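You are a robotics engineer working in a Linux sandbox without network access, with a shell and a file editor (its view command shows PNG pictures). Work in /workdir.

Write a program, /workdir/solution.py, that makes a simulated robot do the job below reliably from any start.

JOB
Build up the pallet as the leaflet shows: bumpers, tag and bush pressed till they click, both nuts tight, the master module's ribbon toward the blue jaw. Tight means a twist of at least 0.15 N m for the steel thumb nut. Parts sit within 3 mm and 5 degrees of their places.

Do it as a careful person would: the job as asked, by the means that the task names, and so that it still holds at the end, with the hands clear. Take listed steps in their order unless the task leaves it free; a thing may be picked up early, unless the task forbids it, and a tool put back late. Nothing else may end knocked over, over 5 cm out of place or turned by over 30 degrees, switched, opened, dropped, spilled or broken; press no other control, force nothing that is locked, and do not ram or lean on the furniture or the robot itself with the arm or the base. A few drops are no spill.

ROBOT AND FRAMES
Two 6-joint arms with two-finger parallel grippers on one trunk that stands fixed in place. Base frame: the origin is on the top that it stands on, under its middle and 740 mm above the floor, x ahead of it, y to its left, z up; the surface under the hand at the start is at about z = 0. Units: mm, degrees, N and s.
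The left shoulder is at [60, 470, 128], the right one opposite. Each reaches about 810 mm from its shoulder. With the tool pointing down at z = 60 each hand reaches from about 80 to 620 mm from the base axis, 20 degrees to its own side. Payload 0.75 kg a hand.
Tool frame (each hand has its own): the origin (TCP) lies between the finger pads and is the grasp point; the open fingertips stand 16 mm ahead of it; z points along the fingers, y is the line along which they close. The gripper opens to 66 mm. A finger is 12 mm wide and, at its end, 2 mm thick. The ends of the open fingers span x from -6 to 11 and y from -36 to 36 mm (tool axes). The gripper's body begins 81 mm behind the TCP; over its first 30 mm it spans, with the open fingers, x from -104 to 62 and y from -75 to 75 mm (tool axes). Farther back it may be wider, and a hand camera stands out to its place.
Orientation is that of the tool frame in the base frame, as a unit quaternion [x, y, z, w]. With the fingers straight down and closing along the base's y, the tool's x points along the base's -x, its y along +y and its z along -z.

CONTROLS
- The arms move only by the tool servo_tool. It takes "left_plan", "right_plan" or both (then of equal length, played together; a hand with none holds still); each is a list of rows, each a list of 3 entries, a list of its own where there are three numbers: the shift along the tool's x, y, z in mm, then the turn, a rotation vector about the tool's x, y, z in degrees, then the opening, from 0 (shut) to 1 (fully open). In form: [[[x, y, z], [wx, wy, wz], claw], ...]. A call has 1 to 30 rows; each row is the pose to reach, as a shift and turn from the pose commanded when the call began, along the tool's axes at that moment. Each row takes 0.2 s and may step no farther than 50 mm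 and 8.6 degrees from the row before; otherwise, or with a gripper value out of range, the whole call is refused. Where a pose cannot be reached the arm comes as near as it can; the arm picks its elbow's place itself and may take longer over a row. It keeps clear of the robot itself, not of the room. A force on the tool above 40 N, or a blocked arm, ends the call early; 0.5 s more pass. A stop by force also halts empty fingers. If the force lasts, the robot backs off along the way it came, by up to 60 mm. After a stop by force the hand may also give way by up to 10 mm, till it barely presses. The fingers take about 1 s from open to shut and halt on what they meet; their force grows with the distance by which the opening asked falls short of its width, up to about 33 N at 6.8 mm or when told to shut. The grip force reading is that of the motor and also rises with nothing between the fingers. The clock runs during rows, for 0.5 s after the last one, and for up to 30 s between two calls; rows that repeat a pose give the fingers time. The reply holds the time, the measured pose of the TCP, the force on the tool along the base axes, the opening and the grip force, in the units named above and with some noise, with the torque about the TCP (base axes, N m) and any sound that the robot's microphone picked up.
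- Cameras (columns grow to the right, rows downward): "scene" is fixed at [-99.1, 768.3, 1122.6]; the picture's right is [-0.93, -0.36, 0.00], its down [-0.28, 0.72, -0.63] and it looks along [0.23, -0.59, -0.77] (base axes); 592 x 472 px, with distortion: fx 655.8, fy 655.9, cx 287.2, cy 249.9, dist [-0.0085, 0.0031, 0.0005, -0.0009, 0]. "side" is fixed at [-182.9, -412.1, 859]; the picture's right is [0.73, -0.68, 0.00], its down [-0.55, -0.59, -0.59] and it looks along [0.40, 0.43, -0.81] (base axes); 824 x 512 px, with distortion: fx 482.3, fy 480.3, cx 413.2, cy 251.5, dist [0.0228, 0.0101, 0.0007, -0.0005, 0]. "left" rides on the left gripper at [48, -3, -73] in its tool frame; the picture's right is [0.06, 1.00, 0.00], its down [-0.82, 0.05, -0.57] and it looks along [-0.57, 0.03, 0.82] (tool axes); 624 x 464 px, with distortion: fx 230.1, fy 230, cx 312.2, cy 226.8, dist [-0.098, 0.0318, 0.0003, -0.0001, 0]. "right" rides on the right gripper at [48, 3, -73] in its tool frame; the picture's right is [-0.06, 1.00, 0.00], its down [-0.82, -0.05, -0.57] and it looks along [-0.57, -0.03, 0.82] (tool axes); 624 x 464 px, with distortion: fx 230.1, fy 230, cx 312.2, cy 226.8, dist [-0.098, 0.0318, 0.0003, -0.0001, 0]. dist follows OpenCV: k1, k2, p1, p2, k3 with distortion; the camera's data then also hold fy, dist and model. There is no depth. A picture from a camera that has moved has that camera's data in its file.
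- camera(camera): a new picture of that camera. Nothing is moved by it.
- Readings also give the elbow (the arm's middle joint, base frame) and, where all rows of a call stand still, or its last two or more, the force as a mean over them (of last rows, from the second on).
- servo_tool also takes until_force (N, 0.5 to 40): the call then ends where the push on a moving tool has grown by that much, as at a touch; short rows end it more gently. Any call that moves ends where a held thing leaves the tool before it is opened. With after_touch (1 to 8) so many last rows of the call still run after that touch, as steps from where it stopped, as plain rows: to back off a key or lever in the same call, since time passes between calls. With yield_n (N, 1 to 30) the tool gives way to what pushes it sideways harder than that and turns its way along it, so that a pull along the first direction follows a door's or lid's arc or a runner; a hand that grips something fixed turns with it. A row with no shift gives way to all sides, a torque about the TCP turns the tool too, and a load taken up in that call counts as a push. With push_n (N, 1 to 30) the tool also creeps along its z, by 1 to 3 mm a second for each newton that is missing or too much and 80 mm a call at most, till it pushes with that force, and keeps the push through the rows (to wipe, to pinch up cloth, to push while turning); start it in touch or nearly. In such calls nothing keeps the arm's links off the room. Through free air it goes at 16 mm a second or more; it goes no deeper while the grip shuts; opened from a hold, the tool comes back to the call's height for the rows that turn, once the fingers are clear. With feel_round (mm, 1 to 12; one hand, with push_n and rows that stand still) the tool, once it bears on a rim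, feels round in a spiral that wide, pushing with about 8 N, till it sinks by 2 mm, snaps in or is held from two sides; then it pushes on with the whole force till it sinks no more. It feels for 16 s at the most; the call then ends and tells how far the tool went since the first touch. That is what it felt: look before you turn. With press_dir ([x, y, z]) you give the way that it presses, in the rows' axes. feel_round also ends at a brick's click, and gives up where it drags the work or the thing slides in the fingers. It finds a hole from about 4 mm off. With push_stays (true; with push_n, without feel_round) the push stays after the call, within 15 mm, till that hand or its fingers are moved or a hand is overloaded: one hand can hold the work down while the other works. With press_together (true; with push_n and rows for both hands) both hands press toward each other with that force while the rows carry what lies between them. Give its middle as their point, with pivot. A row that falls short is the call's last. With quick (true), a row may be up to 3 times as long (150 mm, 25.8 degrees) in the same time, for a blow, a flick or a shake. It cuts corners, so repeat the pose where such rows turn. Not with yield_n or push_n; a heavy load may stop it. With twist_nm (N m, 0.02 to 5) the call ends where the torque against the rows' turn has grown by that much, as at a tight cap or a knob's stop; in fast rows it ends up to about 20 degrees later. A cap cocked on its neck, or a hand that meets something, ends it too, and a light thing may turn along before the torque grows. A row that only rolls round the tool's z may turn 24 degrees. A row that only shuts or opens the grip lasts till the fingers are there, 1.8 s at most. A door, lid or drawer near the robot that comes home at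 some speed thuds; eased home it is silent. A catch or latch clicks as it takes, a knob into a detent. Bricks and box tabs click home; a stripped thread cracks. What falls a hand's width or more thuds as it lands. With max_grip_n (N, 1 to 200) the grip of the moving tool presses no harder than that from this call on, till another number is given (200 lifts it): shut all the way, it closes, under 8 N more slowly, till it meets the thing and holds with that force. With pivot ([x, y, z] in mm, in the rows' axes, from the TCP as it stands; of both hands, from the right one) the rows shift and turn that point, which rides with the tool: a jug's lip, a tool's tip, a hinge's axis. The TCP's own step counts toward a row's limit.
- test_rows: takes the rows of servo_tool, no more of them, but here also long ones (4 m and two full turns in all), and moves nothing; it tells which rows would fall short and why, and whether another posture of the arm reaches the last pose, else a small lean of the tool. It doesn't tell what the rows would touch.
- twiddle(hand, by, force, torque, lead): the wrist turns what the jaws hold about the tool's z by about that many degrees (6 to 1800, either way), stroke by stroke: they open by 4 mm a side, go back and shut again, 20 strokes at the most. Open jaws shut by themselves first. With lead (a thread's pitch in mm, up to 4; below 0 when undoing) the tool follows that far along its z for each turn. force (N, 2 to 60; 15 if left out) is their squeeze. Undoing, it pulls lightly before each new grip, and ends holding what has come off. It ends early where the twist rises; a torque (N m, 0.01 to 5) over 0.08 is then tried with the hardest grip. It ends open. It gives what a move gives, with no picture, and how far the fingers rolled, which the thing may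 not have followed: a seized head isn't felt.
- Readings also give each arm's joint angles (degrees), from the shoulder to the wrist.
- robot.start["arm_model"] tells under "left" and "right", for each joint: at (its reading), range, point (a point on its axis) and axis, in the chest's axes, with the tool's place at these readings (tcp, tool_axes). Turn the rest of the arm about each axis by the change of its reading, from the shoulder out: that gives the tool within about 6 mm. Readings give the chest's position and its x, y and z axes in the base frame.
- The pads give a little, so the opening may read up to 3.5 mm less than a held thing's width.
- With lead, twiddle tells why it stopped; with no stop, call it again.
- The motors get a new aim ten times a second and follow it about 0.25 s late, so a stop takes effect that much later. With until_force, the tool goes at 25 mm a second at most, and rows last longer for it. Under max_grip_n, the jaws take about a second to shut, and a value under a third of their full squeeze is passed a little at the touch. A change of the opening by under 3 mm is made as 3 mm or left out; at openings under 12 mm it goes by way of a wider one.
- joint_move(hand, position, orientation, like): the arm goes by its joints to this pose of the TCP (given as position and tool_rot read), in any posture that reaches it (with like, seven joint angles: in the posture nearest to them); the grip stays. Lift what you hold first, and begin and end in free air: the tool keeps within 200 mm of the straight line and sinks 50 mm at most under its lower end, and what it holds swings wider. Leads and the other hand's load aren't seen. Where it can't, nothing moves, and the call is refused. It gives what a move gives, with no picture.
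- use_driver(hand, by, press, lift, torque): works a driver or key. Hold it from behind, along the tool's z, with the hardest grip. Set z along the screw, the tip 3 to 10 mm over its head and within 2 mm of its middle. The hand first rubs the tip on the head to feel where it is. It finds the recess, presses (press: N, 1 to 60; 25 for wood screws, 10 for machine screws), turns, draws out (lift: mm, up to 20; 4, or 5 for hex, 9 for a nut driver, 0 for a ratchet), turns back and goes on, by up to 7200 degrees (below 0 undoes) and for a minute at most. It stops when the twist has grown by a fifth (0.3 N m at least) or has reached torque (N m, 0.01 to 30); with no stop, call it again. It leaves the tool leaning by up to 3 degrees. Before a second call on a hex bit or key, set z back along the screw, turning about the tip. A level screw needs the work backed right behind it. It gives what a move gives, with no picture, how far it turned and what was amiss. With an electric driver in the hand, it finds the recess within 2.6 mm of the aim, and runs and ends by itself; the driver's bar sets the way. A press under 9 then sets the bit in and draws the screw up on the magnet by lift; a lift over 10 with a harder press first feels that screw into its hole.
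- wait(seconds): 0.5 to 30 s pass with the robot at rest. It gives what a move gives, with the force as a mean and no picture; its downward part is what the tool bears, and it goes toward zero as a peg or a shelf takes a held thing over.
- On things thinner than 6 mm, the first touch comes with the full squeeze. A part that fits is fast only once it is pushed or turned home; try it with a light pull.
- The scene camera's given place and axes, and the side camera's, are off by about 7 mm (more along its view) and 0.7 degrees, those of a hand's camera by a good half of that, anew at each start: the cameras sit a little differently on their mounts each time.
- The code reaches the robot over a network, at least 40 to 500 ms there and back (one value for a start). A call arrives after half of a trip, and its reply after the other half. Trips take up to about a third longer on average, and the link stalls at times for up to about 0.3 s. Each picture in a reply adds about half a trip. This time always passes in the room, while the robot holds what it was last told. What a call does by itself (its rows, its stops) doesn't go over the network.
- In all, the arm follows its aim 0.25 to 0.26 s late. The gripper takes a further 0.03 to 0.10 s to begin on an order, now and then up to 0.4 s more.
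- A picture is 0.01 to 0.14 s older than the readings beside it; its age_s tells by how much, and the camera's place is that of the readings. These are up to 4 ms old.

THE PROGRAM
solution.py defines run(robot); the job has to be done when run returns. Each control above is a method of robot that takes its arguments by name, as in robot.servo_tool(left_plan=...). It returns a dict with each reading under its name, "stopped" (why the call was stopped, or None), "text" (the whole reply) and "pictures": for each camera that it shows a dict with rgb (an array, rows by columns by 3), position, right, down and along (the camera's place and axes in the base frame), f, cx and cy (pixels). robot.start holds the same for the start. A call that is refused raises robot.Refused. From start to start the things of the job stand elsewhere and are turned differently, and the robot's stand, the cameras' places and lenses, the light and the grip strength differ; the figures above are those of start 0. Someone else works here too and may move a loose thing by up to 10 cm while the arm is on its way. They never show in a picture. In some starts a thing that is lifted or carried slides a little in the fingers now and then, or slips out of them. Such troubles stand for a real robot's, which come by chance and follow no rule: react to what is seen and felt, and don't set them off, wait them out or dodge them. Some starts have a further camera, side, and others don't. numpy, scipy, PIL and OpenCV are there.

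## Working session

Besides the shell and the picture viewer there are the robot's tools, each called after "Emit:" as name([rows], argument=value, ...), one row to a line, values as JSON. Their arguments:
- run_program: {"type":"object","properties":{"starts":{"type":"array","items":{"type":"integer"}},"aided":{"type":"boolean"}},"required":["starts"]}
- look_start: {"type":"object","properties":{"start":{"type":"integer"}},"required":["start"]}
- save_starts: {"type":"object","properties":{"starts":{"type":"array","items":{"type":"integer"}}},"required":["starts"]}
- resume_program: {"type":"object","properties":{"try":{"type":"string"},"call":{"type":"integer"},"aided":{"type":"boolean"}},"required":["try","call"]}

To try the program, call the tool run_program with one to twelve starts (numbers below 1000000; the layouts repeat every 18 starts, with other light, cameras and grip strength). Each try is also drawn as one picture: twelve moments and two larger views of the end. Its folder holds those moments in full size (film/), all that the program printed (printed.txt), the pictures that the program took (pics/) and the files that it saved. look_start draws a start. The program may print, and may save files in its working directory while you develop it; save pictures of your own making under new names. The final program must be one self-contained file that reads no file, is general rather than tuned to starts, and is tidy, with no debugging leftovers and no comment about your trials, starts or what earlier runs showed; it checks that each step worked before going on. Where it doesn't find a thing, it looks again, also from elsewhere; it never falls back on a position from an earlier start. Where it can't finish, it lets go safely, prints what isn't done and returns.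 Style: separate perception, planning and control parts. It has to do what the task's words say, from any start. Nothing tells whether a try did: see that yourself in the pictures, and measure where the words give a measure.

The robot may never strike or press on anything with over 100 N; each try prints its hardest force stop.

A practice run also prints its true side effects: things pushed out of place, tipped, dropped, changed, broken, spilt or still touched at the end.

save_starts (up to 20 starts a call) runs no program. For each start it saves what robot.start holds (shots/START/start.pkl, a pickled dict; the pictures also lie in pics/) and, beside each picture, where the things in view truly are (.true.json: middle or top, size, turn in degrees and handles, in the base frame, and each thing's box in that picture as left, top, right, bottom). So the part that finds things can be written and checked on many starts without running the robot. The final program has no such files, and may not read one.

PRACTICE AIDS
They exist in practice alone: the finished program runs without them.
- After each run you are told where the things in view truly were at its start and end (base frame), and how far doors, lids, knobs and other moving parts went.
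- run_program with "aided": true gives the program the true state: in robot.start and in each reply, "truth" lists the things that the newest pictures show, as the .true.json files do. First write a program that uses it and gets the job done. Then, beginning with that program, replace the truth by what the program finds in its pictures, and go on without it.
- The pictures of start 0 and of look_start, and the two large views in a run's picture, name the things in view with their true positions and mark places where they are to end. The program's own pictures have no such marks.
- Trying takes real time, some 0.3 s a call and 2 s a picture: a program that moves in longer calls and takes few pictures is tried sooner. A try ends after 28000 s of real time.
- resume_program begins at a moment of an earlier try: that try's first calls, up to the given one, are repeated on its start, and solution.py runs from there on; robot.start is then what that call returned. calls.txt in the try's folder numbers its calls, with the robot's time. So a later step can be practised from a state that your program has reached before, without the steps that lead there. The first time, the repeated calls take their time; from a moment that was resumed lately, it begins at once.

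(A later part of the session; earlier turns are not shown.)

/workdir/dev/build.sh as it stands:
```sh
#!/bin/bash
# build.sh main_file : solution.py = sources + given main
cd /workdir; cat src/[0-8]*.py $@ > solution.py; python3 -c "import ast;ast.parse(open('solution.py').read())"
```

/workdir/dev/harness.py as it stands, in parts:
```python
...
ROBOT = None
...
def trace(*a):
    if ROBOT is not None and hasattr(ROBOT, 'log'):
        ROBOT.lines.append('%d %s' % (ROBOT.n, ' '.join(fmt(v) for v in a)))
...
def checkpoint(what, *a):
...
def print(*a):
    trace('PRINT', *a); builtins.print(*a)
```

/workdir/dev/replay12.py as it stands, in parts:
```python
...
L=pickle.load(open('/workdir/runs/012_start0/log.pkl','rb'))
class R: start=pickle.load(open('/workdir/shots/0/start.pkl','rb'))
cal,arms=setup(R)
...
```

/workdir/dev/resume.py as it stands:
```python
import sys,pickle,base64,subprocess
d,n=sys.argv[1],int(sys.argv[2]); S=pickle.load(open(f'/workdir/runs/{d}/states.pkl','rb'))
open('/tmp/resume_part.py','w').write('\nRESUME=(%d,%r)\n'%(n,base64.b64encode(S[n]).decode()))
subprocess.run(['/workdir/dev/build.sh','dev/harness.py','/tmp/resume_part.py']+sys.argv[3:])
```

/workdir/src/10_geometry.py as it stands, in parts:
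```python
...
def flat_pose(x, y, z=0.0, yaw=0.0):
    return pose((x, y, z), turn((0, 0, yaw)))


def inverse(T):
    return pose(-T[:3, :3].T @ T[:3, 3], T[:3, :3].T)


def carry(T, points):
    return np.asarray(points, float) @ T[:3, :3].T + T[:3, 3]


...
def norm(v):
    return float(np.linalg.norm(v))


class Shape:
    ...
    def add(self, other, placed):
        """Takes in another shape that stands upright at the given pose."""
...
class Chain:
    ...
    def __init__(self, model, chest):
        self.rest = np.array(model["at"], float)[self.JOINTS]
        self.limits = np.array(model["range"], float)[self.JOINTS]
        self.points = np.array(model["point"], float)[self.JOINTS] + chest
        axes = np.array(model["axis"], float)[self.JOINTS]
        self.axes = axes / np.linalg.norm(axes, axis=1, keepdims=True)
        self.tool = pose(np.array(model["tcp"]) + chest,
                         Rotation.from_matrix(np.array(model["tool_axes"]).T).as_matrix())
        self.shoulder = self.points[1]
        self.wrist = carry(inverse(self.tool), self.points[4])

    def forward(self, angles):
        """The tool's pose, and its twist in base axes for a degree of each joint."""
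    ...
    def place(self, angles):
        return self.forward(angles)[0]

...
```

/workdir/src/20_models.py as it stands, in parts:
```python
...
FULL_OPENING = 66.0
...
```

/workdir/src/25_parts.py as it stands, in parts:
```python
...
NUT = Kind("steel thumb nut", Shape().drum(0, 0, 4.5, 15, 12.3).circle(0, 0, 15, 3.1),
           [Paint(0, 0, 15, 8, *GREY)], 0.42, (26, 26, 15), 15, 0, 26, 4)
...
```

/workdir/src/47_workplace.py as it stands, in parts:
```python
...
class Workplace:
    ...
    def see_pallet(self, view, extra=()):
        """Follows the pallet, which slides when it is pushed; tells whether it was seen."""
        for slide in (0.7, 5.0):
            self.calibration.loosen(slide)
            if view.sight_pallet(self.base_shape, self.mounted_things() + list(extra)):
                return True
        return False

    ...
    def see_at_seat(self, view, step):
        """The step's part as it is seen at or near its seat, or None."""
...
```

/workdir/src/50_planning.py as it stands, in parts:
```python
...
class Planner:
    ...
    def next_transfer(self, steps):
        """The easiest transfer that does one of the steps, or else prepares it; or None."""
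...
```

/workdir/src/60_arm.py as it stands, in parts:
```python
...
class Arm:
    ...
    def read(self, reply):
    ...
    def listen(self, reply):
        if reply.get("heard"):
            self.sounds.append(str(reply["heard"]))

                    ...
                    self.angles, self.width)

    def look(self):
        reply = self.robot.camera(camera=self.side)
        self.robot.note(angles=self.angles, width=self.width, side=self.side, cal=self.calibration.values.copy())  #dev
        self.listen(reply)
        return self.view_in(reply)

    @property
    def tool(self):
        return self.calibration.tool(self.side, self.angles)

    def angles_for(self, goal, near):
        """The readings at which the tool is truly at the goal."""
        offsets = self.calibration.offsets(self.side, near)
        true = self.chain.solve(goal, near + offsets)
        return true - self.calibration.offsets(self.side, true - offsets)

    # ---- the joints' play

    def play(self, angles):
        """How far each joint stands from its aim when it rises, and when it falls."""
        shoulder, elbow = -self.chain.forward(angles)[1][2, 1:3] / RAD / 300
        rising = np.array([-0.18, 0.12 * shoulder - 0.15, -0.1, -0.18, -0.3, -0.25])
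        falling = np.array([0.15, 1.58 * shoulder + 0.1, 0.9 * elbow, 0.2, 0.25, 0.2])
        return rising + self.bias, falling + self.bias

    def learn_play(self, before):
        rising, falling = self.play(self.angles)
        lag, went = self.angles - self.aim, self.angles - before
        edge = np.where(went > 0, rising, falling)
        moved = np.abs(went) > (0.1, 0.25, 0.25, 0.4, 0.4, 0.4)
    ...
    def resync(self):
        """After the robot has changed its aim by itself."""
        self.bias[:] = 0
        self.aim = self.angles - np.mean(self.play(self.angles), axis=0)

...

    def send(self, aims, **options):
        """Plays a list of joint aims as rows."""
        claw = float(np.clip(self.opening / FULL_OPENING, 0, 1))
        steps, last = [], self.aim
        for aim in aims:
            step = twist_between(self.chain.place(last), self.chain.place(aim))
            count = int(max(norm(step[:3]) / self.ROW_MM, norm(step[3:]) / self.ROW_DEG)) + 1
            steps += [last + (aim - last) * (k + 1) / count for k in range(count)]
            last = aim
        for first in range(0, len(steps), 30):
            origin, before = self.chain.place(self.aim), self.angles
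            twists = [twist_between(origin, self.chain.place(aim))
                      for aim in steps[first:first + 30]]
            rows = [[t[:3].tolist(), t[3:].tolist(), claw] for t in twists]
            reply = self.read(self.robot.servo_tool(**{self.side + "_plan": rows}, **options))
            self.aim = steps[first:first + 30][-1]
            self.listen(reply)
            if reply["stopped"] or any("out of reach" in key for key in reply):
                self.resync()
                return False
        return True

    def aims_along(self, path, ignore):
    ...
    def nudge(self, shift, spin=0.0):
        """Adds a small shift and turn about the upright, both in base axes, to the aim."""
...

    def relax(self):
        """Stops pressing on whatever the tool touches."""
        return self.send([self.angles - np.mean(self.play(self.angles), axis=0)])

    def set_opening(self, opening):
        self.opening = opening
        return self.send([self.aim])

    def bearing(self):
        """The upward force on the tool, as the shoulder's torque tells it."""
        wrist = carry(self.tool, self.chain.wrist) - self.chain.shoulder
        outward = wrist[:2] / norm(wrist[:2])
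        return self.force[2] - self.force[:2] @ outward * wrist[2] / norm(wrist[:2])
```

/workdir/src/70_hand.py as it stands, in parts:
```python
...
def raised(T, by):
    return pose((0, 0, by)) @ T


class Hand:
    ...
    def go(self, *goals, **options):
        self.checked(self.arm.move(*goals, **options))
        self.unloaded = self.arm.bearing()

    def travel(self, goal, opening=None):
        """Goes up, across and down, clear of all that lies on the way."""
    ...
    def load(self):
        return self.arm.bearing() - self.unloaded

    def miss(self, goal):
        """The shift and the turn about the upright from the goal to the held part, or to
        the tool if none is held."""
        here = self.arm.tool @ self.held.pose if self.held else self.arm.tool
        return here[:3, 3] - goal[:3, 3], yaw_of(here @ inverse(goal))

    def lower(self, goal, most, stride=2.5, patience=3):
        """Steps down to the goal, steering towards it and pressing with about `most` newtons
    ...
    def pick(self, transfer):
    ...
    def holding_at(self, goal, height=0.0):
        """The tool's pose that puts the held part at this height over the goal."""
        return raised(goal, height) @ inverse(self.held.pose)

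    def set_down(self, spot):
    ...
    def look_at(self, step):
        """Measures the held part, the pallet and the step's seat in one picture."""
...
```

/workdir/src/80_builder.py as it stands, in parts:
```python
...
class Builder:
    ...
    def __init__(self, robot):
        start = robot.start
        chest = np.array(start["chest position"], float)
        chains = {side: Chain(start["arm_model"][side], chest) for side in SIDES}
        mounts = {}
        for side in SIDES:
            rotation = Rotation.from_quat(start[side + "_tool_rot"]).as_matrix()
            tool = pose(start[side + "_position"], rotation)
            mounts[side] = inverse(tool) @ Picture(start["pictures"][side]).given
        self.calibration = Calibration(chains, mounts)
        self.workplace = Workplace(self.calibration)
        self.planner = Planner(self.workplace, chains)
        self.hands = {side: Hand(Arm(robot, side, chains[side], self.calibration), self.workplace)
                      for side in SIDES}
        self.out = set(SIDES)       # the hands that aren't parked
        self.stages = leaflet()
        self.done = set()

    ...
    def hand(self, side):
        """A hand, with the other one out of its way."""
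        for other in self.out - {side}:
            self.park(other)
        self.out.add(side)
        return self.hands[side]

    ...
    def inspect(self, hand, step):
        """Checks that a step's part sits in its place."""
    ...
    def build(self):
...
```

View /workdir/runs/016_start1/film.png

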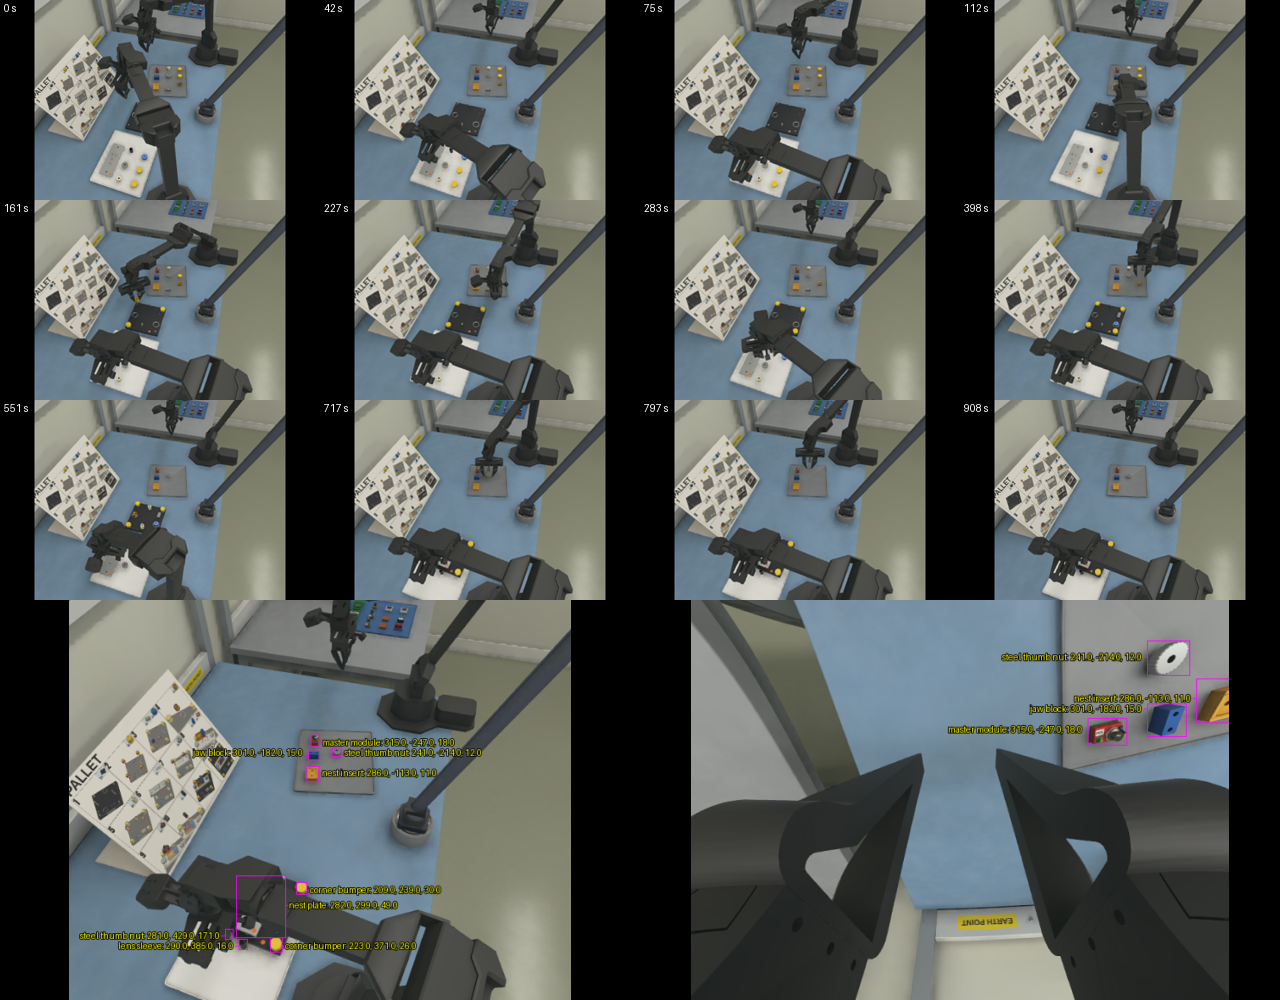

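```bash
cd /workdir; cat > dev/tr.py <<'E'
import sys,re
d=sys.argv[1]; lo,hi=(int(sys.argv[2]),int(sys.argv[3])) if len(sys.argv)>3 else (0,1e9)
skip=sys.argv[4].split(',') if len(sys.argv)>4 else []
out=[];last=''
for l in open(f'/workdir/runs/{d}/trace.txt'):
    l=l.rstrip(); m=re.match(r'(\d+) +(\S+) ?(.*)',l)
    if not m: out.append(l); continue
    n,k,r=int(m[1]),m[2],m[3]
    if not lo<=n<=hi or k in skip or k=='STATE': continue
    r=re.sub(r'-0\.0\b','0',r); r=re.sub(r'(\d)\.0\b(?!\d)',r'\1',r); r=re.sub(r'\b0\.(\d)',r'.\1',r)
    if k=='low':
        mm=re.match(r'\[(.*)\] (\S+) (\S+) ?(.*)',r); r='%s L%.0f%s'%(mm[1],float(mm[2]),mm[4])
        if last=='low': out[-1]+=' | '+r; continue
    last=k; out.append(f'{n} {k} {r}'[:400])
print('\n'.join(out))
E
python3 dev/tr.py 016_start0 184 320 found; echo; grep -n "=====" runs/016_start1/trace.txt | head -20
```

```text
184 at seat ((.93 84 [0 -.3 -.2 .2 -.4 -.2]) (.93 84 [.1 -.4 -.3 0 -.6 -.2]))
184 TRUTH [.8 -.1] (14.00 26.00) 0 89.00
184 ===== left data tag at (-26, -58) [257.5 246.4 2.9] 9.66
188 again data tag .89 123 [-4.5 -4.5 .4 .1 0 0]
190 again data tag .87 172 [-.1 -.6 -.2 -.1 0 0]
191 low .2 .2 2.4 .2 L0 | .1 0 .2 .2 L-1
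193 closed 22.30 [-.3 -.1 .6 -.2 -.2 -.2]
197 held (.82 .82) 173 [-.3 0 .8 -.3 .2 0]
200 held (.82 .82) 174 [-.2 -.1 .8 -.7 -.1 0]
200 low -1 -1.2 7.5 -.2 L0 | -.2 -1.1 4.3 -.1 L1 | .1 -.1 2 0 L2 | .2 -.3 1.2 0 L7 | .2 -.3 1.2 0 L9 | .2 -.3 1.2 .1 L7 | .2 -.3 1.2 .1 L8 | .2 -.3 7.2 .1 L8 | .1 -.5 7 .1 L13 | -.5 -.1 6.3 .1 L15(snap)
212 at seat ((.88 128 [.1 0 .9 0 -.1 0]) (.89 130 [.1 .2 1.2 .2 -.1 0]))
212 TRUTH [-.2 .1] (14.00 27.00) 0 -87.00
234 ===== right sleeve bush at (0, 58) [146.9 -249.5 1.8] 10.35
236 again sleeve bush .77 97 [.9 .6 .8 -.3 .3 0]
238 again sleeve bush .69 143 [-.1 .1 .7 .3 -.2 0]
239 low 1 .7 .9 -.1 L0 | .6 .2 .4 -.1 L-0 | 0 .1 -.4 .1 L1
242 closed 20.50 [.2 -.1 .8 .1 .2 -.1]
246 held (.67 .67) 133 [.6 .1 .9 .3 -2.3 0]
249 held (.69 .69) 134 [.4 .1 1.2 .3 -2.1 0]
249 low .3 -.4 6.8 .1 L0 | .1 -.5 4.3 .1 L-0 | .1 0 2.1 .1 L1 | .2 .4 1.2 .1 L5 | .3 .6 1.1 -.3 L9 | .3 .6 1.1 -.1 L8 | .3 .6 1.1 -.1 L7 | .1 .5 1.2 .1 L7 | .1 .5 7.2 .1 L7 | 0 .4 7 .2 L9 | 0 .4 7 .1 L12 | .2 .6 6.8 .1 L14 | .3 .7 6.9 .1 L13 | .3 .7 6.8 -.1 L16 | .2 .7 6.8 -.4 L15 | 0 .3 6.5 -.3 L16 | -.1 .2 6.4 .5 L16 | -.1 .1 6.3 .1 L18 | -.1 .1 6.3 .1 L17
270 at seat ((.74 96 [.3 .1 1.2 .8 -.5 0]) (.75 96 [.3 .1 1.6 1.8 -.7 0]))
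270 TRUTH [-.2 1.4] (15.00 29.00) 0 -75.00
272 low .9 .1 18.3 0 L0 | -.1 -.4 15.8 0 L1 | -.2 1.1 16.2 .3 L1 | -.5 -.7 9.5 0 L1 | 0 -.3 9.6 -.1 L1 | 1 1 10 -.1 L3 | 1.2 1.2 9.7 -.2 L7 | 1 .7 9.6 -.1 L7 | .8 .5 9.7 -.2 L7 | .8 .3 9.3 -.2 L10 | .8 .3 9.2 -.2 L11 | .6 -.3 8.8 -.1 L13 | .6 -.3 8.7 0 L15 | .5 -.2 8.7 .1 L18 | .6 -.3 8.8 .1 L19 | .6 -.2 8.7 .1 L22 | .5 0 8.8 .1 L24 | .5 0 8.8 .1 L28 | .5 -.1 8.8 0 L28 | .5 0 8.7 0 L28 | .6 0 8.8 0 L28 | .6 .1 8.8 0 L31 | .5 0 8.8 -.1 L29
297 at seat ((.76 96 [-.3 .5 1.2 .8 -.1 0]) (.77 96 [-.4 .6 1.4 1.8 .1 0]))
297 TRUTH [.7 2] (15.00 29.00) 0 -75.00
299 low -.3 .1 17.1 -.2 L0 | 1 1.3 15.1 .3 L-1 | 0 -1 10.6 .3 L-1 | .1 -.9 10.7 .1 L-1 | .3 -.7 10.9 -.1 L1 | 0 .1 11.1 -.5 L1 | 1.5 2.3 10 -.4 L3 | .8 .9 9 .2 L5 | .7 .8 8.8 .3 L6 | .7 .8 8.8 .3 L8 | .8 .5 8.7 -.2 L9 | .6 .3 8.8 -.2 L11 | .4 .3 8.9 -.1 L12 | .5 .4 8.9 -.1 L14 | .6 .1 9 -.2 L17 | .6 .1 8.9 -.1 L19 | .6 .2 8.9 -.1 L22 | .5 .1 9 0 L24 | .5 .2 8.9 0 L26 | .5 .1 9 0 L29 | .4 .1 9 0 L30 | .4 .2 8.9 0 L33

9:33 ===== left corner bumper at (66, -66) [224.0 418.9 3.2] 9.34
29:58 ===== left corner bumper at (-66, 66) [222.3 360.8 3.0] 10.78
48:82 ===== right corner bumper at (66, 66) [186.6 -290.2 2.5] 17.64
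79:126 ===== right (relay [158.0 48.0]) [172.9 -232.7 2.0] 19.04
92:148 ===== left corner bumper at (-66, -66) [157.0 47.7 1.0] 9.28
111:175 ===== right switch target at (26, -58) [214.6 -113.7 2.3] 25.75
130:203 ===== left data tag at (-26, -58) [221.9 297.6 2.7] 9.51
163:251 ===== right (relay [158.0 48.0]) [159.6 -172.8 0.8] 20.82
178:273 ===== left sleeve bush at (0, 58) [157.9 48.9 -0.4] 9.19
211:315 ===== left spacer pillar at (-58, 0) [289.4 418.0 1.9] 8.47
240:350 ===== right spacer pillar at (58, 0) [250.4 -275.9 2.8] 11.92
266:382 ===== left nest plate at (0, 0) [350.6 346.4 4.9] 10.81
290:412 ===== left steel thumb nut at (-58, 0) [288.0 357.4 4.6] 14.35
334:472 ===== right steel thumb nut at (58, 0) [238.0 -216.9 -1.6] 18.59
367:493 ===== right steel thumb nut at (58, 0) [238.2 -217.4 3.0] 18.24
401:514 ===== right steel thumb nut at (58, 0) [238.7 -216.1 2.6] 18.26
435:535 ===== right steel thumb nut at (58, 0) [238.3 -215.6 2.9] 18.26
469:556 ===== right steel thumb nut at (58, 0) [238.5 -215.3 3.0] 18.27
505:578 ===== right steel thumb nut at (58, 0) [238.8 -214.9 2.9] 18.28
539:599 ===== right steel thumb nut at (58, 0) [239.7 -213.7 3.0] 18.29
```

```bash
cd /workdir; python3 dev/tr.py 016_start1 273 472 found,again; python3 dev/tr.py 016_start0 320 375 found
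```

```text
273 ===== left sleeve bush at (0, 58) [157.9 48.9 -.4] 9.19
280 low -.1 .1 2.6 .3 L0 | .2 .2 -.5 0 L0
282 closed 20.70 [-.2 .3 .8 0 .1 0]
286 held (.58 .58) 130 [-.2 0 1.4 -.2 -2.6 0]
289 held (.55 .49) 131 [-.2 -.1 1.8 -.6 -3.4 0]
289 low -1 .4 6.5 0 L-0 | -.5 .8 3.9 0 L1 | .2 .3 1.8 .1 L3 | .2 .2 1.7 .1 L6 | .6 -.2 1.9 .1 L6 | .6 -.4 1.8 .1 L8 | .6 -.4 1.5 0 L12 | .6 -.4 7.5 0 L12 | .6 -.3 7.4 -.1 L13 | .6 -.4 7.4 -.1 L14 | .6 -.4 7.4 -.1 L17 | .6 -.5 7.4 -.1 L17
303 at seat ((.52 92 [.2 .2 1.6 -.2 -.4 0]) (.54 94 [.3 -.2 2.5 -.6 -.8 0]))
303 TRUTH [2.5 .4] (15.00 29.00) 0 -62.00
305 low .6 0 13.4 .2 L0 | -.1 -.1 10.8 -.2 L-0 | .1 -.4 9.9 -.2 L8 | .2 -.5 9.7 -.1 L15 | .2 -.4 9.7 -.1 L17 | .1 -.3 9.6 0 L20 | 0 -.1 9.5 0 L22 | -.3 -.5 8.5 0 L26(snap)
315 at seat ((.55 92 [0 .3 .6 1.2 0 0]) (.56 90 [.2 .6 .5 2.6 -1.1 0]))
315 TRUTH [2.2 .5] (14.00 28.00) 0 -62.00
315 ===== left spacer pillar at (-58, 0) [289.4 418 1.9] 8.47
322 low .8 -.2 2.5 .1 L0 | -.1 -.3 -.2 .1 L1
324 closed 16.80 [.2 .3 .5 -.1 .2 -.1]
327 held (.77 .77) 95 [.2 -.1 1.3 -.2 -.8 0]
330 held (.78 .78) 95 [0 0 1.6 -.1 -.7 0]
330 low -.5 -.4 8.7 -.2 L0 | .4 0 5.7 -.2 L-0 | -.4 .6 3.5 -.2 L-0 | -.5 .5 -.3 .1 L1 | -.5 .5 37 .1 L1 | -.2 .4 34.8 .1 L0 | .5 -.7 33 .2 L5 | .6 -.5 31.7 .2 L2 | -.1 .3 29.6 .1 L1 | 0 -.3 27.5 .1 L0 | -.3 -.1 25 -.4 L-0 | -.4 -.1 21.8 -.3 L-0 | .1 .1 18.7 .1 L0 | .4 -.7 15.9 .1 L1 | 0 0 13.5 .1 L0 | .2 .2 10.8 .1 L1 | 0 .1 8.2 .1 L0 | 0 .1 5.8 0 L5
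350 at seat ((.86 57 [.4 -.1 1.9 0 .3 0]) (.87 61 [.7 -.1 2.9 0 .7 0]))
350 TRUTH [1.7 .4] (14.00 34.00) 0 -92.00
350 ===== right spacer pillar at (58, 0) [250.4 -275.9 2.8] 11.92
357 low .1 0 2.3 0 L0 | .1 0 -.2 0 L-0
359 closed 16.80 [-.1 -.2 .4 0 0 -.1]
362 held (.79 .80) 96 [.3 -.1 0 -.3 -1 0]
365 held (.80 .80) 97 [.3 -.1 .1 -.3 -1 0]
365 low -.6 -.3 3.7 .4 L0 | -.4 0 2 .1 L-0 | .2 1 .4 0 L-1 | .2 1 37.7 0 L-1 | -.2 -.2 31.4 .1 L-2 | -.1 0 28.4 .1 L-1 | -.1 0 25.9 .1 L0 | -.2 0 23.9 -.1 L-0 | -.2 0 21.1 -.1 L0 | -.1 0 19 -.1 L0 | -.3 .3 15.5 -.1 L-0 | -.3 .2 12.7 -.1 L-0 | -.4 -.1 8.4 -.1 L-0 | -.3 .4 6.1 .3 L7 | -.2 .4 6 .3 L8
382 at seat ((.91 54 [-.2 .1 1.3 -.1 -.3 0]) (.94 53 [-.4 .1 1.9 -.1 -.4 0]))
382 TRUTH [2.8 .4] (14.00 34.00) 0 -78.00
382 ===== left nest plate at (0, 0) [350.6 346.4 4.9] 10.81
389 low .1 -.6 2.5 -.3 L0 | -.2 -.5 .4 -.3 L0 | -.6 .3 -.7 -.1 L0
392 closed 53.40 [-.4 .2 .8 -.2 .2 -.3]
395 held (.75 .75) 276 [.1 -.1 1.2 -.1 .1 -.2]
398 held (.80 .80) 276 [.1 0 1.2 0 .1 -.2]
398 low .6 .2 7.1 -.2 L0 | .7 -.1 5 0 L0 | -.3 .4 3.1 -.1 L0 | -.3 .1 .4 .1 L0 | -.7 .2 -1.5 .1 L1 | -.7 .2 15.8 .1 L1 | -.1 -.3 14 .1 L0 | .7 -.4 11.4 0 L0 | .7 -.3 8.6 0 L-0 | -.3 -.4 6 0 L3 | -.3 -.4 6 0 L8 | -.3 -.4 6 0 L8
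412 at seat ((.94 247 [-.2 -.3 -.1 -.4 0 0]) (.94 247 [-.2 -.3 -.1 -.4 0 0]))
412 TRUTH [2.4 .6] (34.00 51.00) 0 -90.00
412 ===== left steel thumb nut at (-58, 0) [288 357.4 4.6] 14.35
418 low .3 .2 1.2 -.3 L0 | 0 .1 .2 -.4 L-1
420 closed 24.80 [.6 0 .1 -.1 -.1 .3]
423 held (.58 .58) 127 [-.5 0 1.3 -.2 1.3 0]
426 held (.57 .58) 127 [-.6 .2 1.5 .7 1.3 0]
426 low -.4 .4 7.4 .2 L-0 | .2 -.3 5.5 .1 L1 | 0 .1 3.4 .1 L2 | 0 .4 1.9 .1 L11 | .1 .4 1.9 .1 L10 | .1 .4 1.8 -.3 L9 | .1 .4 1.8 -.3 L6
437 held (.57 .59) 127 [-.8 -.1 1.5 -.8 2.5 0]
437 low .3 -.6 6.7 .1 L-0 | -.4 .3 4.6 .1 L1 | -.1 .5 2.1 .2 L6 | -.1 .5 2 .2 L8 | -.1 .5 2 -.1 L9 | -.1 .5 2 -.1 L5 | -.1 .5 2 -.1 L7
448 held (.60 .60) 125 [-.8 .2 1.4 .6 2.9 0]
448 low -.9 .3 6.1 -.2 L0 | .9 1 4.8 .1 L1 | .3 .9 2.2 .2 L6 | .3 .9 2.2 -.1 L9 | .3 .9 2.2 -.2 L8 | .3 .9 2.2 -.2 L4 | .3 .8 2.2 .4 L8
459 held (.60 .60) 125 [-2.1 -.2 1.1 -1.3 4.2 0]
459 low -1.3 -.6 6.1 .2 L0 | -.1 -.2 4.1 .3 L-1 | .3 0 2.1 .3 L6 | .3 0 2.1 .3 L7 | .3 0 2.1 -.2 L9 | .3 0 2.1 -.2 L7
469 held (.60 .60) 118 [-.7 .2 1.1 0 .9 0]
469 pallet left .33 146 6.71
469 pallet left .31 207 3.46
472 REPLY servo_tool {'stopped': 'stopped in row 5 (left hand): the force on the tool passed its limit at 40 N (the readings are from after the stop); the commanded pose is now the measured one', 'stops so far': '1, the hardest at 40 N', 'stopped in row 5 (left hand)': 'the force on the tool passed its limit at 40 N (the readings are from after the stop); the commanded pose is now the measured one
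472 PRINT Trying again: the arm was stopped: stopped in row 5 (left hand): the force on the tool passed its limit at 40 N (the readings are from after the stop); the commanded pose is now the measured one
472 ===== right steel thumb nut at (58, 0) [238 -216.9 -1.6] 18.59
320 low .4 .2 8.9 0 L33 | .4 .1 9 0 L33
324 at seat ((.75 98 [.1 0 1.1 -.3 -.3 0]) (.73 98 [.2 -.1 1.5 .5 -.6 0]))
324 TRUTH [0 2.2] (15.00 29.00) 0 -73.00
326 low .2 -.3 17.5 -.2 L0 | .2 0 15.7 -.2 L1 | .5 .3 15.7 -.2 L2 | .5 0 13.3 0 L1 | .5 -.2 9.9 .1 L2 | .5 .1 9.6 .1 L5 | .6 .2 9.5 .1 L8 | .6 .2 9.5 .1 L10 | .6 .1 9.5 .1 L11 | .6 -.2 9.5 -.3 L13 | .7 -.3 9.3 -.3 L15 | .4 -.3 9.1 -.2 L18 | .3 -.4 9 0 L18 | .3 -.4 9.1 .1 L20 | .3 -.2 9.1 .1 L23 | .5 .4 8.7 .1 L27(snap)
344 at seat ((.71 97 [0 -.3 .4 -1.3 -.3 0]) (.72 96 [0 0 .4 1.3 -.1 0]))
344 TRUTH [.5 1.8] (14.00 28.00) 0 -73.00
344 PRINT Trying again: the sleeve bush at (0, 58) doesn't click
```

```bash
cd /workdir; cat > dev/exp17.py <<'E'
def experiment(b):
    steps=[s for s in b.stages[6]]
    tr=b.planner.next_transfer(steps); hand=b.hand(tr.side); A=hand.arm; step=tr.step
    hand.pick(tr)
    seat=lambda: b.workplace.seat(step)@flat_pose(0,0,0,tr.seat_turn)
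    entry=step.entry-42
    hand.travel(hand.holding_at(seat(),entry+22)); hand.look_at(step)
    hand.go(hand.holding_at(seat(),entry+11),speed=12); hand.go(hand.holding_at(seat(),entry+4),speed=5); hand.look_at(step)
    hand.lower(raised(seat(),entry-4),7,patience=1)
    A.relax(); held=hand.held; hand.held=None
    for k in range(6):
        t0=A.reply['time']; q0=A.angles
        r=A.read(ROBOT.twiddle(hand=tr.side,by=720,force=15,torque=0.25,lead=1.0)); A.resync(); A.opening=A.width
        trace('twiddle',r['time']-t0,A.width,A.angles-q0,A.bearing(),hand.miss(seat()@inverse(held.pose)),r['text'][-400:] if k==0 else '')
        v=A.look(); trace('pal',b.workplace.see_pallet(v,[(NUT.shape,seat())]),b.calibration.values[-3:]); b.workplace.see_at_seat(v,step); checkpoint('truth',hand,step)
    hand.go(raised(A.tool,40),opening=40)
E
python3 dev/resume.py 016_start1 412 dev/exp17.py
```

```text
(no output)
```

Emit:
resume_program(try="016_start1", call=412, aided=true)

```text
start 1: the program ran to its end; ended at 741 s after 34 calls; force stops 0; side effects: none; picture: runs/017_start1/film.png
truly, at the start (base frame, mm): switch target middle [217.0, -113.0, 10.0], turned 13.0 degrees; spacer pillar middle [289.0, 414.0, 14.0], turned -92.0 degrees; spacer pillar middle [253.0, -274.0, 14.0], turned -77.0 degrees; nest plate middle [350.0, 342.0, 13.0], turned -92.0 degrees; nest insert middle [286.0, -113.0, 11.0], turned -77.0 degrees; jaw block middle [301.0, -182.0, 15.0], turned -77.0 degrees; master module middle [316.0, -247.0, 18.0], turned 103.0 degrees; lens sleeve middle [285.0, 284.0, 16.0], turned -92.0 degrees; corner bumper middle [224.0, 416.0, 11.0], turned -92.0 degrees; corner bumper middle [190.0, -288.0, 11.0], turned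 -77.0 degrees; corner bumper middle [222.0, 358.0, 11.0], turned -92.0 degrees; corner bumper middle [177.0, -232.0, 11.0], turned -77.0 degrees; steel thumb nut middle [287.0, 354.0, 12.0], turned -92.0 degrees; steel thumb nut middle [240.0, -216.0, 12.0], turned -77.0 degrees; data tag middle [220.0, 296.0, 11.0], turned -92.0 degrees; sleeve bush middle [164.0, -171.0, 11.0], turned -77.0 degrees
truly, at the end (base frame, mm): switch target middle [216.0, 74.0, 20.0], turned 90.0 degrees; spacer pillar middle [274.0, 158.0, 24.0], turned -92.0 degrees; spacer pillar middle [275.0, 42.0, 24.0], turned -77.0 degrees; nest plate middle [274.0, 99.0, 43.0], turned -90.0 degrees; nest insert middle [286.0, -113.0, 11.0], turned -77.0 degrees; jaw block middle [301.0, -182.0, 15.0], turned -77.0 degrees; master module middle [316.0, -247.0, 18.0], turned 103.0 degrees; lens sleeve middle [285.0, 284.0, 16.0], turned -92.0 degrees; corner bumper middle [208.0, 34.0, 21.0], turned -107.0 degrees; corner bumper middle [340.0, 35.0, 21.0], turned -77.0 degrees; corner bumper middle [339.0, 167.0, 21.0], turned -92.0 degrees; corner bumper middle [207.0, 166.0, 21.0], turned 43.0 degrees; steel thumb nut middle [273.0, 158.0, 53.0], turned -23.0 degrees; steel thumb nut middle [240.0, -216.0, 12.0], turned -77.0 degrees; data tag middle [216.0, 125.0, 21.0], turned -107.0 degrees; sleeve bush middle [332.0, 100.0, 21.0], turned -62.0 degrees
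done 10
```

```bash
cd /workdir; grep -v "again\|low" runs/017_start1/trace.txt | cut -c1-700
```

```text
420 closed 24.80 [-0.0 0.9 1.4 -0.1 0.1 0.8]
423 held (0.61 0.57) 127 [-0.3 -0.2 1.8 -1.1 1.6 0.0]
426 held (0.59 0.58) 127 [-0.3 0.4 2.1 1.1 1.0 -0.0]
432 REPLY twiddle {'fingers rolled': 720.0, 'strokes': 5}
432 twiddle 55.00 66.00 [0.0 -0.1 0.8 0.1 -1.2 -177.7] -0.76 ([-0.4 -0.1 2.0] -177.76) 0.022, 0.007]
right_wrist_force: [0.7, 0.4, 0.0]
right_mean force: [0.1, 0.18, 0.22]
right_torque: [-0.01, -0.04, -0.01]
right_gripper_width: 28.8
right_gripper_force: 0.1
right_joint angles: [9.1, -25.9, 0.0, 126.8, 2.5, 78.1, 7.1]
right_elbow: [-17.0, -482.0, 423.9]
chest position: [-0.2, 0.0, 128.0]
chest axes: [[1.0, 0.0, 0.0], [0.0, 1.0, 0.0], [0.0, 0.0, 1.0]]
fingers rolled: 720.0
strokes: 5
433 pal True [272.8 99.9 -90.3]
433 at seat ((0.48 133 [0.5 0.3 3.3 -0.6 -1.1 0.0]) (0.56 136 [-0.3 -1.1 4.9 -5.3 -0.5 -0.0]))
433 TRUTH [1.9 1.1] (46.00 61.00) 0 -87.00
434 REPLY twiddle {'stopped': 'the grip shut on nothing', 'fingers rolled': 300.0, 'strokes': 3}
434 twiddle 67.20 40.50 [-0.3 0.9 -0.9 -1.6 1.0 -144.1] -1.40 ([5.8 2.6 0.4] 37.62) 
435 pal True [272.1 99.8 -90.0]
435 at seat ((0.62 133 [-0.5 -0.7 2.0 0.8 -0.3 0.0]) (0.62 136 [-0.1 0.0 2.9 1.6 -0.3 0.0]))
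435 TRUTH [1.9 0.2] (45.00 60.00) 0 -23.00
436 REPLY twiddle {'stopped': 'the jaws are shut, and hold nothing', 'fingers rolled': 0.0, 'strokes': 0}
436 twiddle 2.50 40.50 [0.1 -0.0 0.0 -0.0 0.0 0.3] -0.19 ([6.4 2.6 0.4] 37.55) 
437 pal True [271.7 99.7 -89.8]
437 at seat ((0.63 134 [-0.4 -0.6 2.1 0.8 -0.4 -0.0]) (0.62 136 [-0.2 -0.1 2.8 1.4 -0.2 0.0]))
437 TRUTH [1.5 0.3] (45.00 60.00) 0 -22.00
438 REPLY twiddle {'stopped': 'the jaws are shut, and hold nothing', 'fingers rolled': 0.0, 'strokes': 0}
438 twiddle 2.60 40.50 [0.0 0.0 -0.0 0.0 -0.0 0.0] 0.66 ([6.9 2.7 0.5] 37.36) 
439 pal True [271.7 99.6 -89.8]
439 at seat ((0.63 134 [-0.3 -0.5 2.3 0.8 -0.5 -0.0]) (0.63 136 [-0.2 -0.2 2.7 1.2 -0.3 0.0]))
439 TRUTH [1.5 0.4] (45.00 60.00) 0 -22.00
440 REPLY twiddle {'stopped': 'the jaws are shut, and hold nothing', 'fingers rolled': 0.0, 'strokes': 0}
440 twiddle 2.40 40.50 [-0.0 -0.0 0.0 -0.0 0.0 -0.0] 0.41 ([7.0 2.9 0.6] 37.37) 
441 pal True [271.9 99.7 -89.8]
441 at seat ((0.63 134 [-0.4 -0.6 2.3 0.9 -0.5 0.0]) (0.62 136 [-0.1 -0.0 3.0 1.5 -0.3 0.0]))
441 TRUTH [1.4 0.3] (45.00 60.00) 0 -22.00
442 REPLY twiddle {'stopped': 'the jaws are shut, and hold nothing', 'fingers rolled': 0.0, 'strokes': 0}
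442 twiddle 2.30 40.50 [0.0 0.0 0.0 0.0 0.0 0.0] 1.18 ([6.9 2.8 0.6] 37.35) 
443 pal True [271.9 99.7 -89.7]
443 at seat ((0.64 134 [-0.4 -0.7 2.2 0.8 -0.4 0.0]) (0.63 134 [-0.2 -0.4 2.7 1.0 -0.3 0.0]))
443 TRUTH [1.4 0.3] (45.00 60.00) 0 -23.00
446 PRINT done 10
```

```bash
cd /workdir; python3 - <<'E'
import pickle
s=pickle.load(open('/workdir/shots/0/start.pkl','rb')); print(s['arm_model']['left']); print(s['arm_model']['right']['range'])
s=open('src/60_arm.py').read()
s=s.replace('''            rows = [[t[:3].tolist(), t[3:].tolist(), claw] for t in twists]
            reply = self.read(self.robot.servo_tool(**{self.side + "_plan": rows}, **options))
            self.aim = steps[first:first + 30][-1]
            self.listen(reply)
            if reply["stopped"] or any("out of reach" in key for key in reply):
                self.resync()
                return False
        return True
''','''            if not self.servo(twists, steps[first:first + 30][-1]):
                return False
        return True
''').replace('''    def send(self, aims, **options):
        """Plays a list of joint aims as rows."""
        claw = float(np.clip(self.opening / FULL_OPENING, 0, 1))
''','''    def servo(self, twists, aim, **options):
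        """Plays rows that end at the given joint aim; tells whether nothing stopped them."""
        claw = float(np.clip(self.opening / FULL_OPENING, 0, 1))
        rows = [[t[:3].tolist(), t[3:].tolist(), claw] for t in twists]
        reply = self.read(self.robot.servo_tool(**{self.side + "_plan": rows}, **options))
        self.aim = aim
        self.listen(reply)
        if reply["stopped"] or any("out of reach" in key for key in reply):
            self.resync()
            return False
        return True

    def send(self, aims):
        """Plays a list of joint aims as rows."""
''').replace("origin, before = self.chain.place(self.aim), self.angles","origin = self.chain.place(self.aim)")
s=s.replace('''    def relax(self):''','''    @property
    def rolled(self):
        """How far the wrist is rolled about the tool's z, which points down."""
        return self.chain.roll_sign * self.angles[5]

    def roll(self, by, pace=22.0, **options):
        shares = np.linspace(0, 1, int(abs(by) / pace) + 2)[1:]
        return self.servo(np.outer(shares, (0, 0, 0, 0, 0, by)),
                          self.aim + (0, 0, 0, 0, 0, self.chain.roll_sign * by), **options)

    def push(self, newtons):
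        """Pushes along the tool's z."""
        self.servo(np.zeros((6, 6)), self.aim, push_n=newtons)
        self.resync()

    def relax(self):''')
open('src/60_arm.py','w').write(s)
s=open('src/10_geometry.py').read()
s=s.replace('''        self.wrist = carry(inverse(self.tool), self.points[4])
''','''        self.wrist = carry(inverse(self.tool), self.points[4])
        self.roll_sign = np.sign(self.axes[5] @ self.tool[:3, 2])
''')
open('src/10_geometry.py','w').write(s)
E
cat > dev/exp18.py <<'E'
def experiment(b):
  for h in b.hands.values(): c=h.arm.chain; c.roll_sign=np.sign(c.axes[5]@c.tool[:3,2])
  for n in range(2):
    steps=[s for s in b.stages[6] if s not in b.done]
    tr=b.planner.next_transfer(steps); hand=b.hand(tr.side); A=hand.arm; step=tr.step
    if step is None:
        hand.pick(tr); hand.set_down(tr.spot); tr=b.planner.next_transfer(steps); hand=b.hand(tr.side); A=hand.arm; step=tr.step
    hand.pick(tr)
    seat=lambda: b.workplace.seat(step)@flat_pose(0,0,0,tr.seat_turn)
    entry=step.entry-42
    hand.travel(hand.holding_at(seat(),entry+22)); hand.look_at(step)
    hand.go(hand.holding_at(seat(),entry+11),speed=12); hand.go(hand.holding_at(seat(),entry+4),speed=5); hand.look_at(step)
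    hand.lower(raised(seat(),entry-4),5,patience=0)
    held=hand.held; hand.held=None; total=0
    for k in range(12):
        t0=A.reply['time']; r0=A.rolled; tq0=A.torque[2]
        ok=A.roll(160-A.rolled,pace=15,twist_nm=0.12); total+=A.rolled-r0
        trace('stroke',ok,r0,A.rolled,total,'%.3f %.3f'%(tq0,A.torque[2]),A.angles-A.aim,A.width,A.bearing(),hand.miss(raised(seat(),20))[0])
        if not ok:
            for j in range(10):
                A.roll(1.5); trace('  more',A.rolled,'%.3f'%A.torque[2],(A.angles-A.aim)[5],A.reply.get('heard'))
                if A.torque[2]>0.4 or A.torque[2]<-.4: break
        A.relax(); A.set_opening(36); A.roll(-160-A.rolled)
        v=A.look(); trace('pal',b.workplace.see_pallet(v,[(NUT.shape,raised(seat(),3))]),b.calibration.values[-3:]); checkpoint('truth',hand,step)
        if not ok: break
        for j in range(3):
            e=hand.miss(raised(seat(),20))[0]; trace('  centre',e)
            if norm(e[:2])<.8 and abs(e[2])<1.5: break
            A.nudge(-e)
        A.set_opening(0)
    hand.go(raised(A.tool,40),opening=40); b.inspect(hand,step); b.done.add(step)
  b.build()
E
python3 dev/resume.py 016_start1 412 dev/exp18.py
```

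```text
{'at': [54.53, 31.01, 0.0, 48.26, 0.08, 101.65, 54.39], 'range': [[-175.0, 175.0], [-104.0, 70.0], [0.0, 0.0], [2.0, 178.0], [-175.0, 175.0], [-105.0, 126.0], [-175.0, 175.0]], 'point': [[60.0, 470.0, -48.0], [60.0, 470.0, 0.0], [60.0, 470.0, 0.0], [179.3, 302.6, 226.5], [293.3, 142.5, 263.7], [350.3, 62.5, 282.4], [349.3, 63.8, 177.6]], 'axis': [[0.0, 0.0, -1.0], [0.8144, 0.5803, 0.0], [0.0, 0.0, 0.0], [0.8144, 0.5803, 0.0], [-0.5701, 0.8002, -0.1862], [0.8145, 0.5801, -0.0013], [0.0103, -0.0122, 0.9999]], 'slides': [False, False, False, False, False, False, False], 'tcp': [348.4, 65.0, 82.6], 'tool_axes': [[-1.0, 0.0019, 0.0095], [0.002, 0.9999, 0.0122], [-0.0095, 0.0122, -0.9999]]}
[[-175.0, 175.0], [-104.0, 70.0], [0.0, 0.0], [2.0, 178.0], [-175.0, 175.0], [-105.0, 126.0], [-175.0, 175.0]]
```

Emit:
resume_program(try="016_start1", call=412, aided=true)

```text
start 1: the program ran to its end; ended at 771 s after 131 calls; force stops 0; side effects: none; picture: runs/018_start1/film.png
truly, at the start (base frame, mm): switch target middle [217.0, -113.0, 10.0], turned 13.0 degrees; spacer pillar middle [289.0, 414.0, 14.0], turned -92.0 degrees; spacer pillar middle [253.0, -274.0, 14.0], turned -77.0 degrees; nest plate middle [350.0, 342.0, 13.0], turned -92.0 degrees; nest insert middle [286.0, -113.0, 11.0], turned -77.0 degrees; jaw block middle [301.0, -182.0, 15.0], turned -77.0 degrees; master module middle [316.0, -247.0, 18.0], turned 103.0 degrees; lens sleeve middle [285.0, 284.0, 16.0], turned -92.0 degrees; corner bumper middle [224.0, 416.0, 11.0], turned -92.0 degrees; corner bumper middle [190.0, -288.0, 11.0], turned -77.0 degrees; corner bumper middle [222.0, 358.0, 11.0], turned -92.0 degrees; corner bumper middle [177.0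, -232.0, 11.0], turned -77.0 degrees; steel thumb nut middle [287.0, 354.0, 12.0], turned -92.0 degrees; steel thumb nut middle [240.0, -216.0, 12.0], turned -77.0 degrees; data tag middle [220.0, 296.0, 11.0], turned -92.0 degrees; sleeve bush middle [164.0, -171.0, 11.0], turned -77.0 degrees
truly, at the end (base frame, mm): switch target middle [213.0, 77.0, 20.0], turned 90.0 degrees; spacer pillar middle [270.0, 161.0, 24.0], turned -92.0 degrees; spacer pillar middle [271.0, 44.0, 24.0], turned -77.0 degrees; nest plate middle [270.0, 103.0, 42.0], turned -90.0 degrees; nest insert middle [286.0, -113.0, 11.0], turned -77.0 degrees; jaw block middle [301.0, -182.0, 15.0], turned -77.0 degrees; master module middle [316.0, -247.0, 18.0], turned 103.0 degrees; lens sleeve middle [285.0, 284.0, 16.0], turned -92.0 degrees; corner bumper middle [205.0, 36.0, 21.0], turned -107.0 degrees; corner bumper middle [337.0, 37.0, 21.0], turned -77.0 degrees; corner bumper middle [336.0, 169.0, 21.0], turned -92.0 degrees; corner bumper middle [204.0, 168.0, 21.0], turned 43.0 degrees; steel thumb nut middle [270.0, 161.0, 49.0], turned -115.0 degrees; steel thumb nut middle [271.0, 45.0, 55.0], turned 44.0 degrees; data tag middle [212.0, 128.0, 21.0], turned -107.0 degrees; sleeve bush middle [329.0, 103.0, 21.0], turned -62.0 degrees
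Giving up the steel thumb nut at (58, 0) doesn't sit in its place
done 11
```

```bash
cd /workdir; grep -v "again\|low\|centre" runs/018_start1/trace.txt | cut -c1-200
```

```text
421 closed 24.80 [0.4 -0.1 0.4 -0.1 -0.0 0.0]
424 held (0.60 0.61) 127 [-0.6 -0.3 1.9 -1.4 1.4 0.0]
427 held (0.56 0.57) 129 [-0.5 0.4 2.3 1.0 0.6 -0.0]
431 stroke True -145.88 159.10 304.98 -0.040 0.080 [0.2 -0.7 -0.0 -0.1 -0.1 0.9] 24.80 3.76 [-0.2 0.4 1.2]
435 pal True [272.7 99.6 -90.5]
435 TRUTH [1.8 0.4] (47.00 62.00) 0 -37.00
440 stroke True -160.32 159.20 624.50 -0.030 -0.010 [-0.1 -0.2 0.0 -0.4 -0.4 0.6] 24.20 0.73 [0.9 -0.9 0.2]
444 pal True [272.3 100.0 -90.2]
444 TRUTH [1.5 1.0] (46.00 61.00) 0 8.00
449 stroke True -160.38 159.51 944.39 0.000 0.020 [0.1 0.6 0.3 -0.3 0.1 0.6] 24.60 0.27 [-1.7 3.3 -1.8]
453 pallet left 0.88 158 3.52
453 pal True [272.2 102.6 -89.7]
453 TRUTH [2.1 0.4] (45.00 60.00) 0 45.00
457 stroke True -160.47 159.31 1264.17 0.020 0.060 [0.0 -0.1 0.4 -0.1 -0.4 0.8] 24.80 0.41 [0.7 -0.4 1.3]
461 pal True [272.0 103.0 -89.8]
461 TRUTH [1.2 1.0] (44.00 59.00) 0 86.00
465 stroke True -160.20 158.98 1583.35 -0.040 0.030 [0.1 0.1 -0.1 -0.0 -0.4 0.9] 24.20 -2.76 [0.2 -0.5 -0.7]
469 pal True [271.8 103.2 -89.7]
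469 TRUTH [1.6 0.8] (44.00 59.00) 0 129.00
474 stroke True -160.07 159.19 1902.61 0.010 0.020 [0.2 0.4 0.1 -0.2 -0.1 0.6] 24.80 -0.51 [-2.5 1.2 -1.4]
478 pal True [270.7 104.2 -89.0]
478 TRUTH [2.3 0.8] (43.00 58.00) 0 167.00
481 REPLY servo_tool {'stopped': 'stopped in row 20 (left hand): the torque grew by the amount asked; the commanded pose is now the measured one', 'stopped in row 20 (left hand)': 'the torque grew by 
481 stroke False -159.72 119.58 2181.91 -0.050 -0.140 [-0.0 1.0 0.3 0.0 -0.0 -0.0] 24.40 1.12 [-0.5 -0.1 0.6]
482   more 119.49 0.170 1.57 None
483   more 120.50 0.200 2.06 None
484   more 121.99 0.260 2.07 None
485   more 123.38 0.270 2.17 None
486   more 124.81 0.270 2.24 None
487   more 126.21 0.290 2.35 None
488   more 128.33 0.220 1.73 None
489   more 129.47 0.310 2.09 None
490   more 130.73 0.330 2.32 None
491   more 132.32 0.350 2.24 None
495 pal True [270.4 104.8 -88.8]
495 TRUTH [1.8 0.2] (42.00 57.00) 0 -113.00
497 at seat ((0.54 93 [0.4 0.1 0.6 -0.3 0.4 0.0]) (0.56 94 [0.8 0.5 1.4 1.1 -0.1 0.0]))
497 TRUTH [2.2 0.0] (42.00 57.00) 0 -113.00
506 closed 24.80 [-0.0 0.1 0.8 0.2 0.2 0.2]
509 held (0.48 0.50) 133 [-0.6 -0.3 2.5 -0.2 0.5 -0.0]
512 held (0.48 0.52) 136 [-1.2 -0.3 3.2 -0.4 1.4 0.0]
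516 stroke True 139.14 159.38 20.24 0.010 0.080 [0.1 0.0 -1.6 -0.1 1.2 -0.3] 24.80 10.52 [0.4 -1.1 1.9]
520 pal True [270.4 104.2 -88.7]
520 TRUTH [2.3 0.8] (48.00 63.00) 0 -97.00
525 REPLY servo_tool {'stopped': 'stopped in row 16 (right hand): the torque grew by the amount asked; the commanded pose is now the measured one', 'stopped in row 16 (right hand)': 'the torque grew b
525 stroke False -159.88 52.22 232.34 0.030 -0.100 [-0.0 1.6 0.4 0.0 -0.0 -0.0] 22.80 3.36 [-2.4 -2.2 -3.6]
526   more 52.56 0.100 -1.19 None
527   more 54.06 0.130 -1.19 None
528   more 55.55 0.130 -1.20 None
529   more 56.99 0.130 -1.25 None
530   more 58.28 0.200 -1.47 None
531   more 59.99 0.160 -1.26 None
532   more 61.70 0.130 -1.05 None
533   more 63.05 0.160 -1.20 None
534   more 64.42 0.130 -1.33 None
535   more 65.59 0.190 -1.66 None
539 pallet right 0.85 99 5.30
539 pal True [268.7 101.6 -90.1]
539 TRUTH [2.4 1.4] (47.00 62.00) 0 44.00
541 at seat ((0.54 100 [-0.1 -0.4 3.3 2.6 0.9 0.0]) (0.57 101 [0.3 0.5 5.2 4.0 -2.9 0.0]))
541 TRUTH [2.2 1.6] (47.00 62.00) 0 44.00
541 PRINT Giving up the steel thumb nut at (58, 0) doesn't sit in its place
543 PRINT done 11
```

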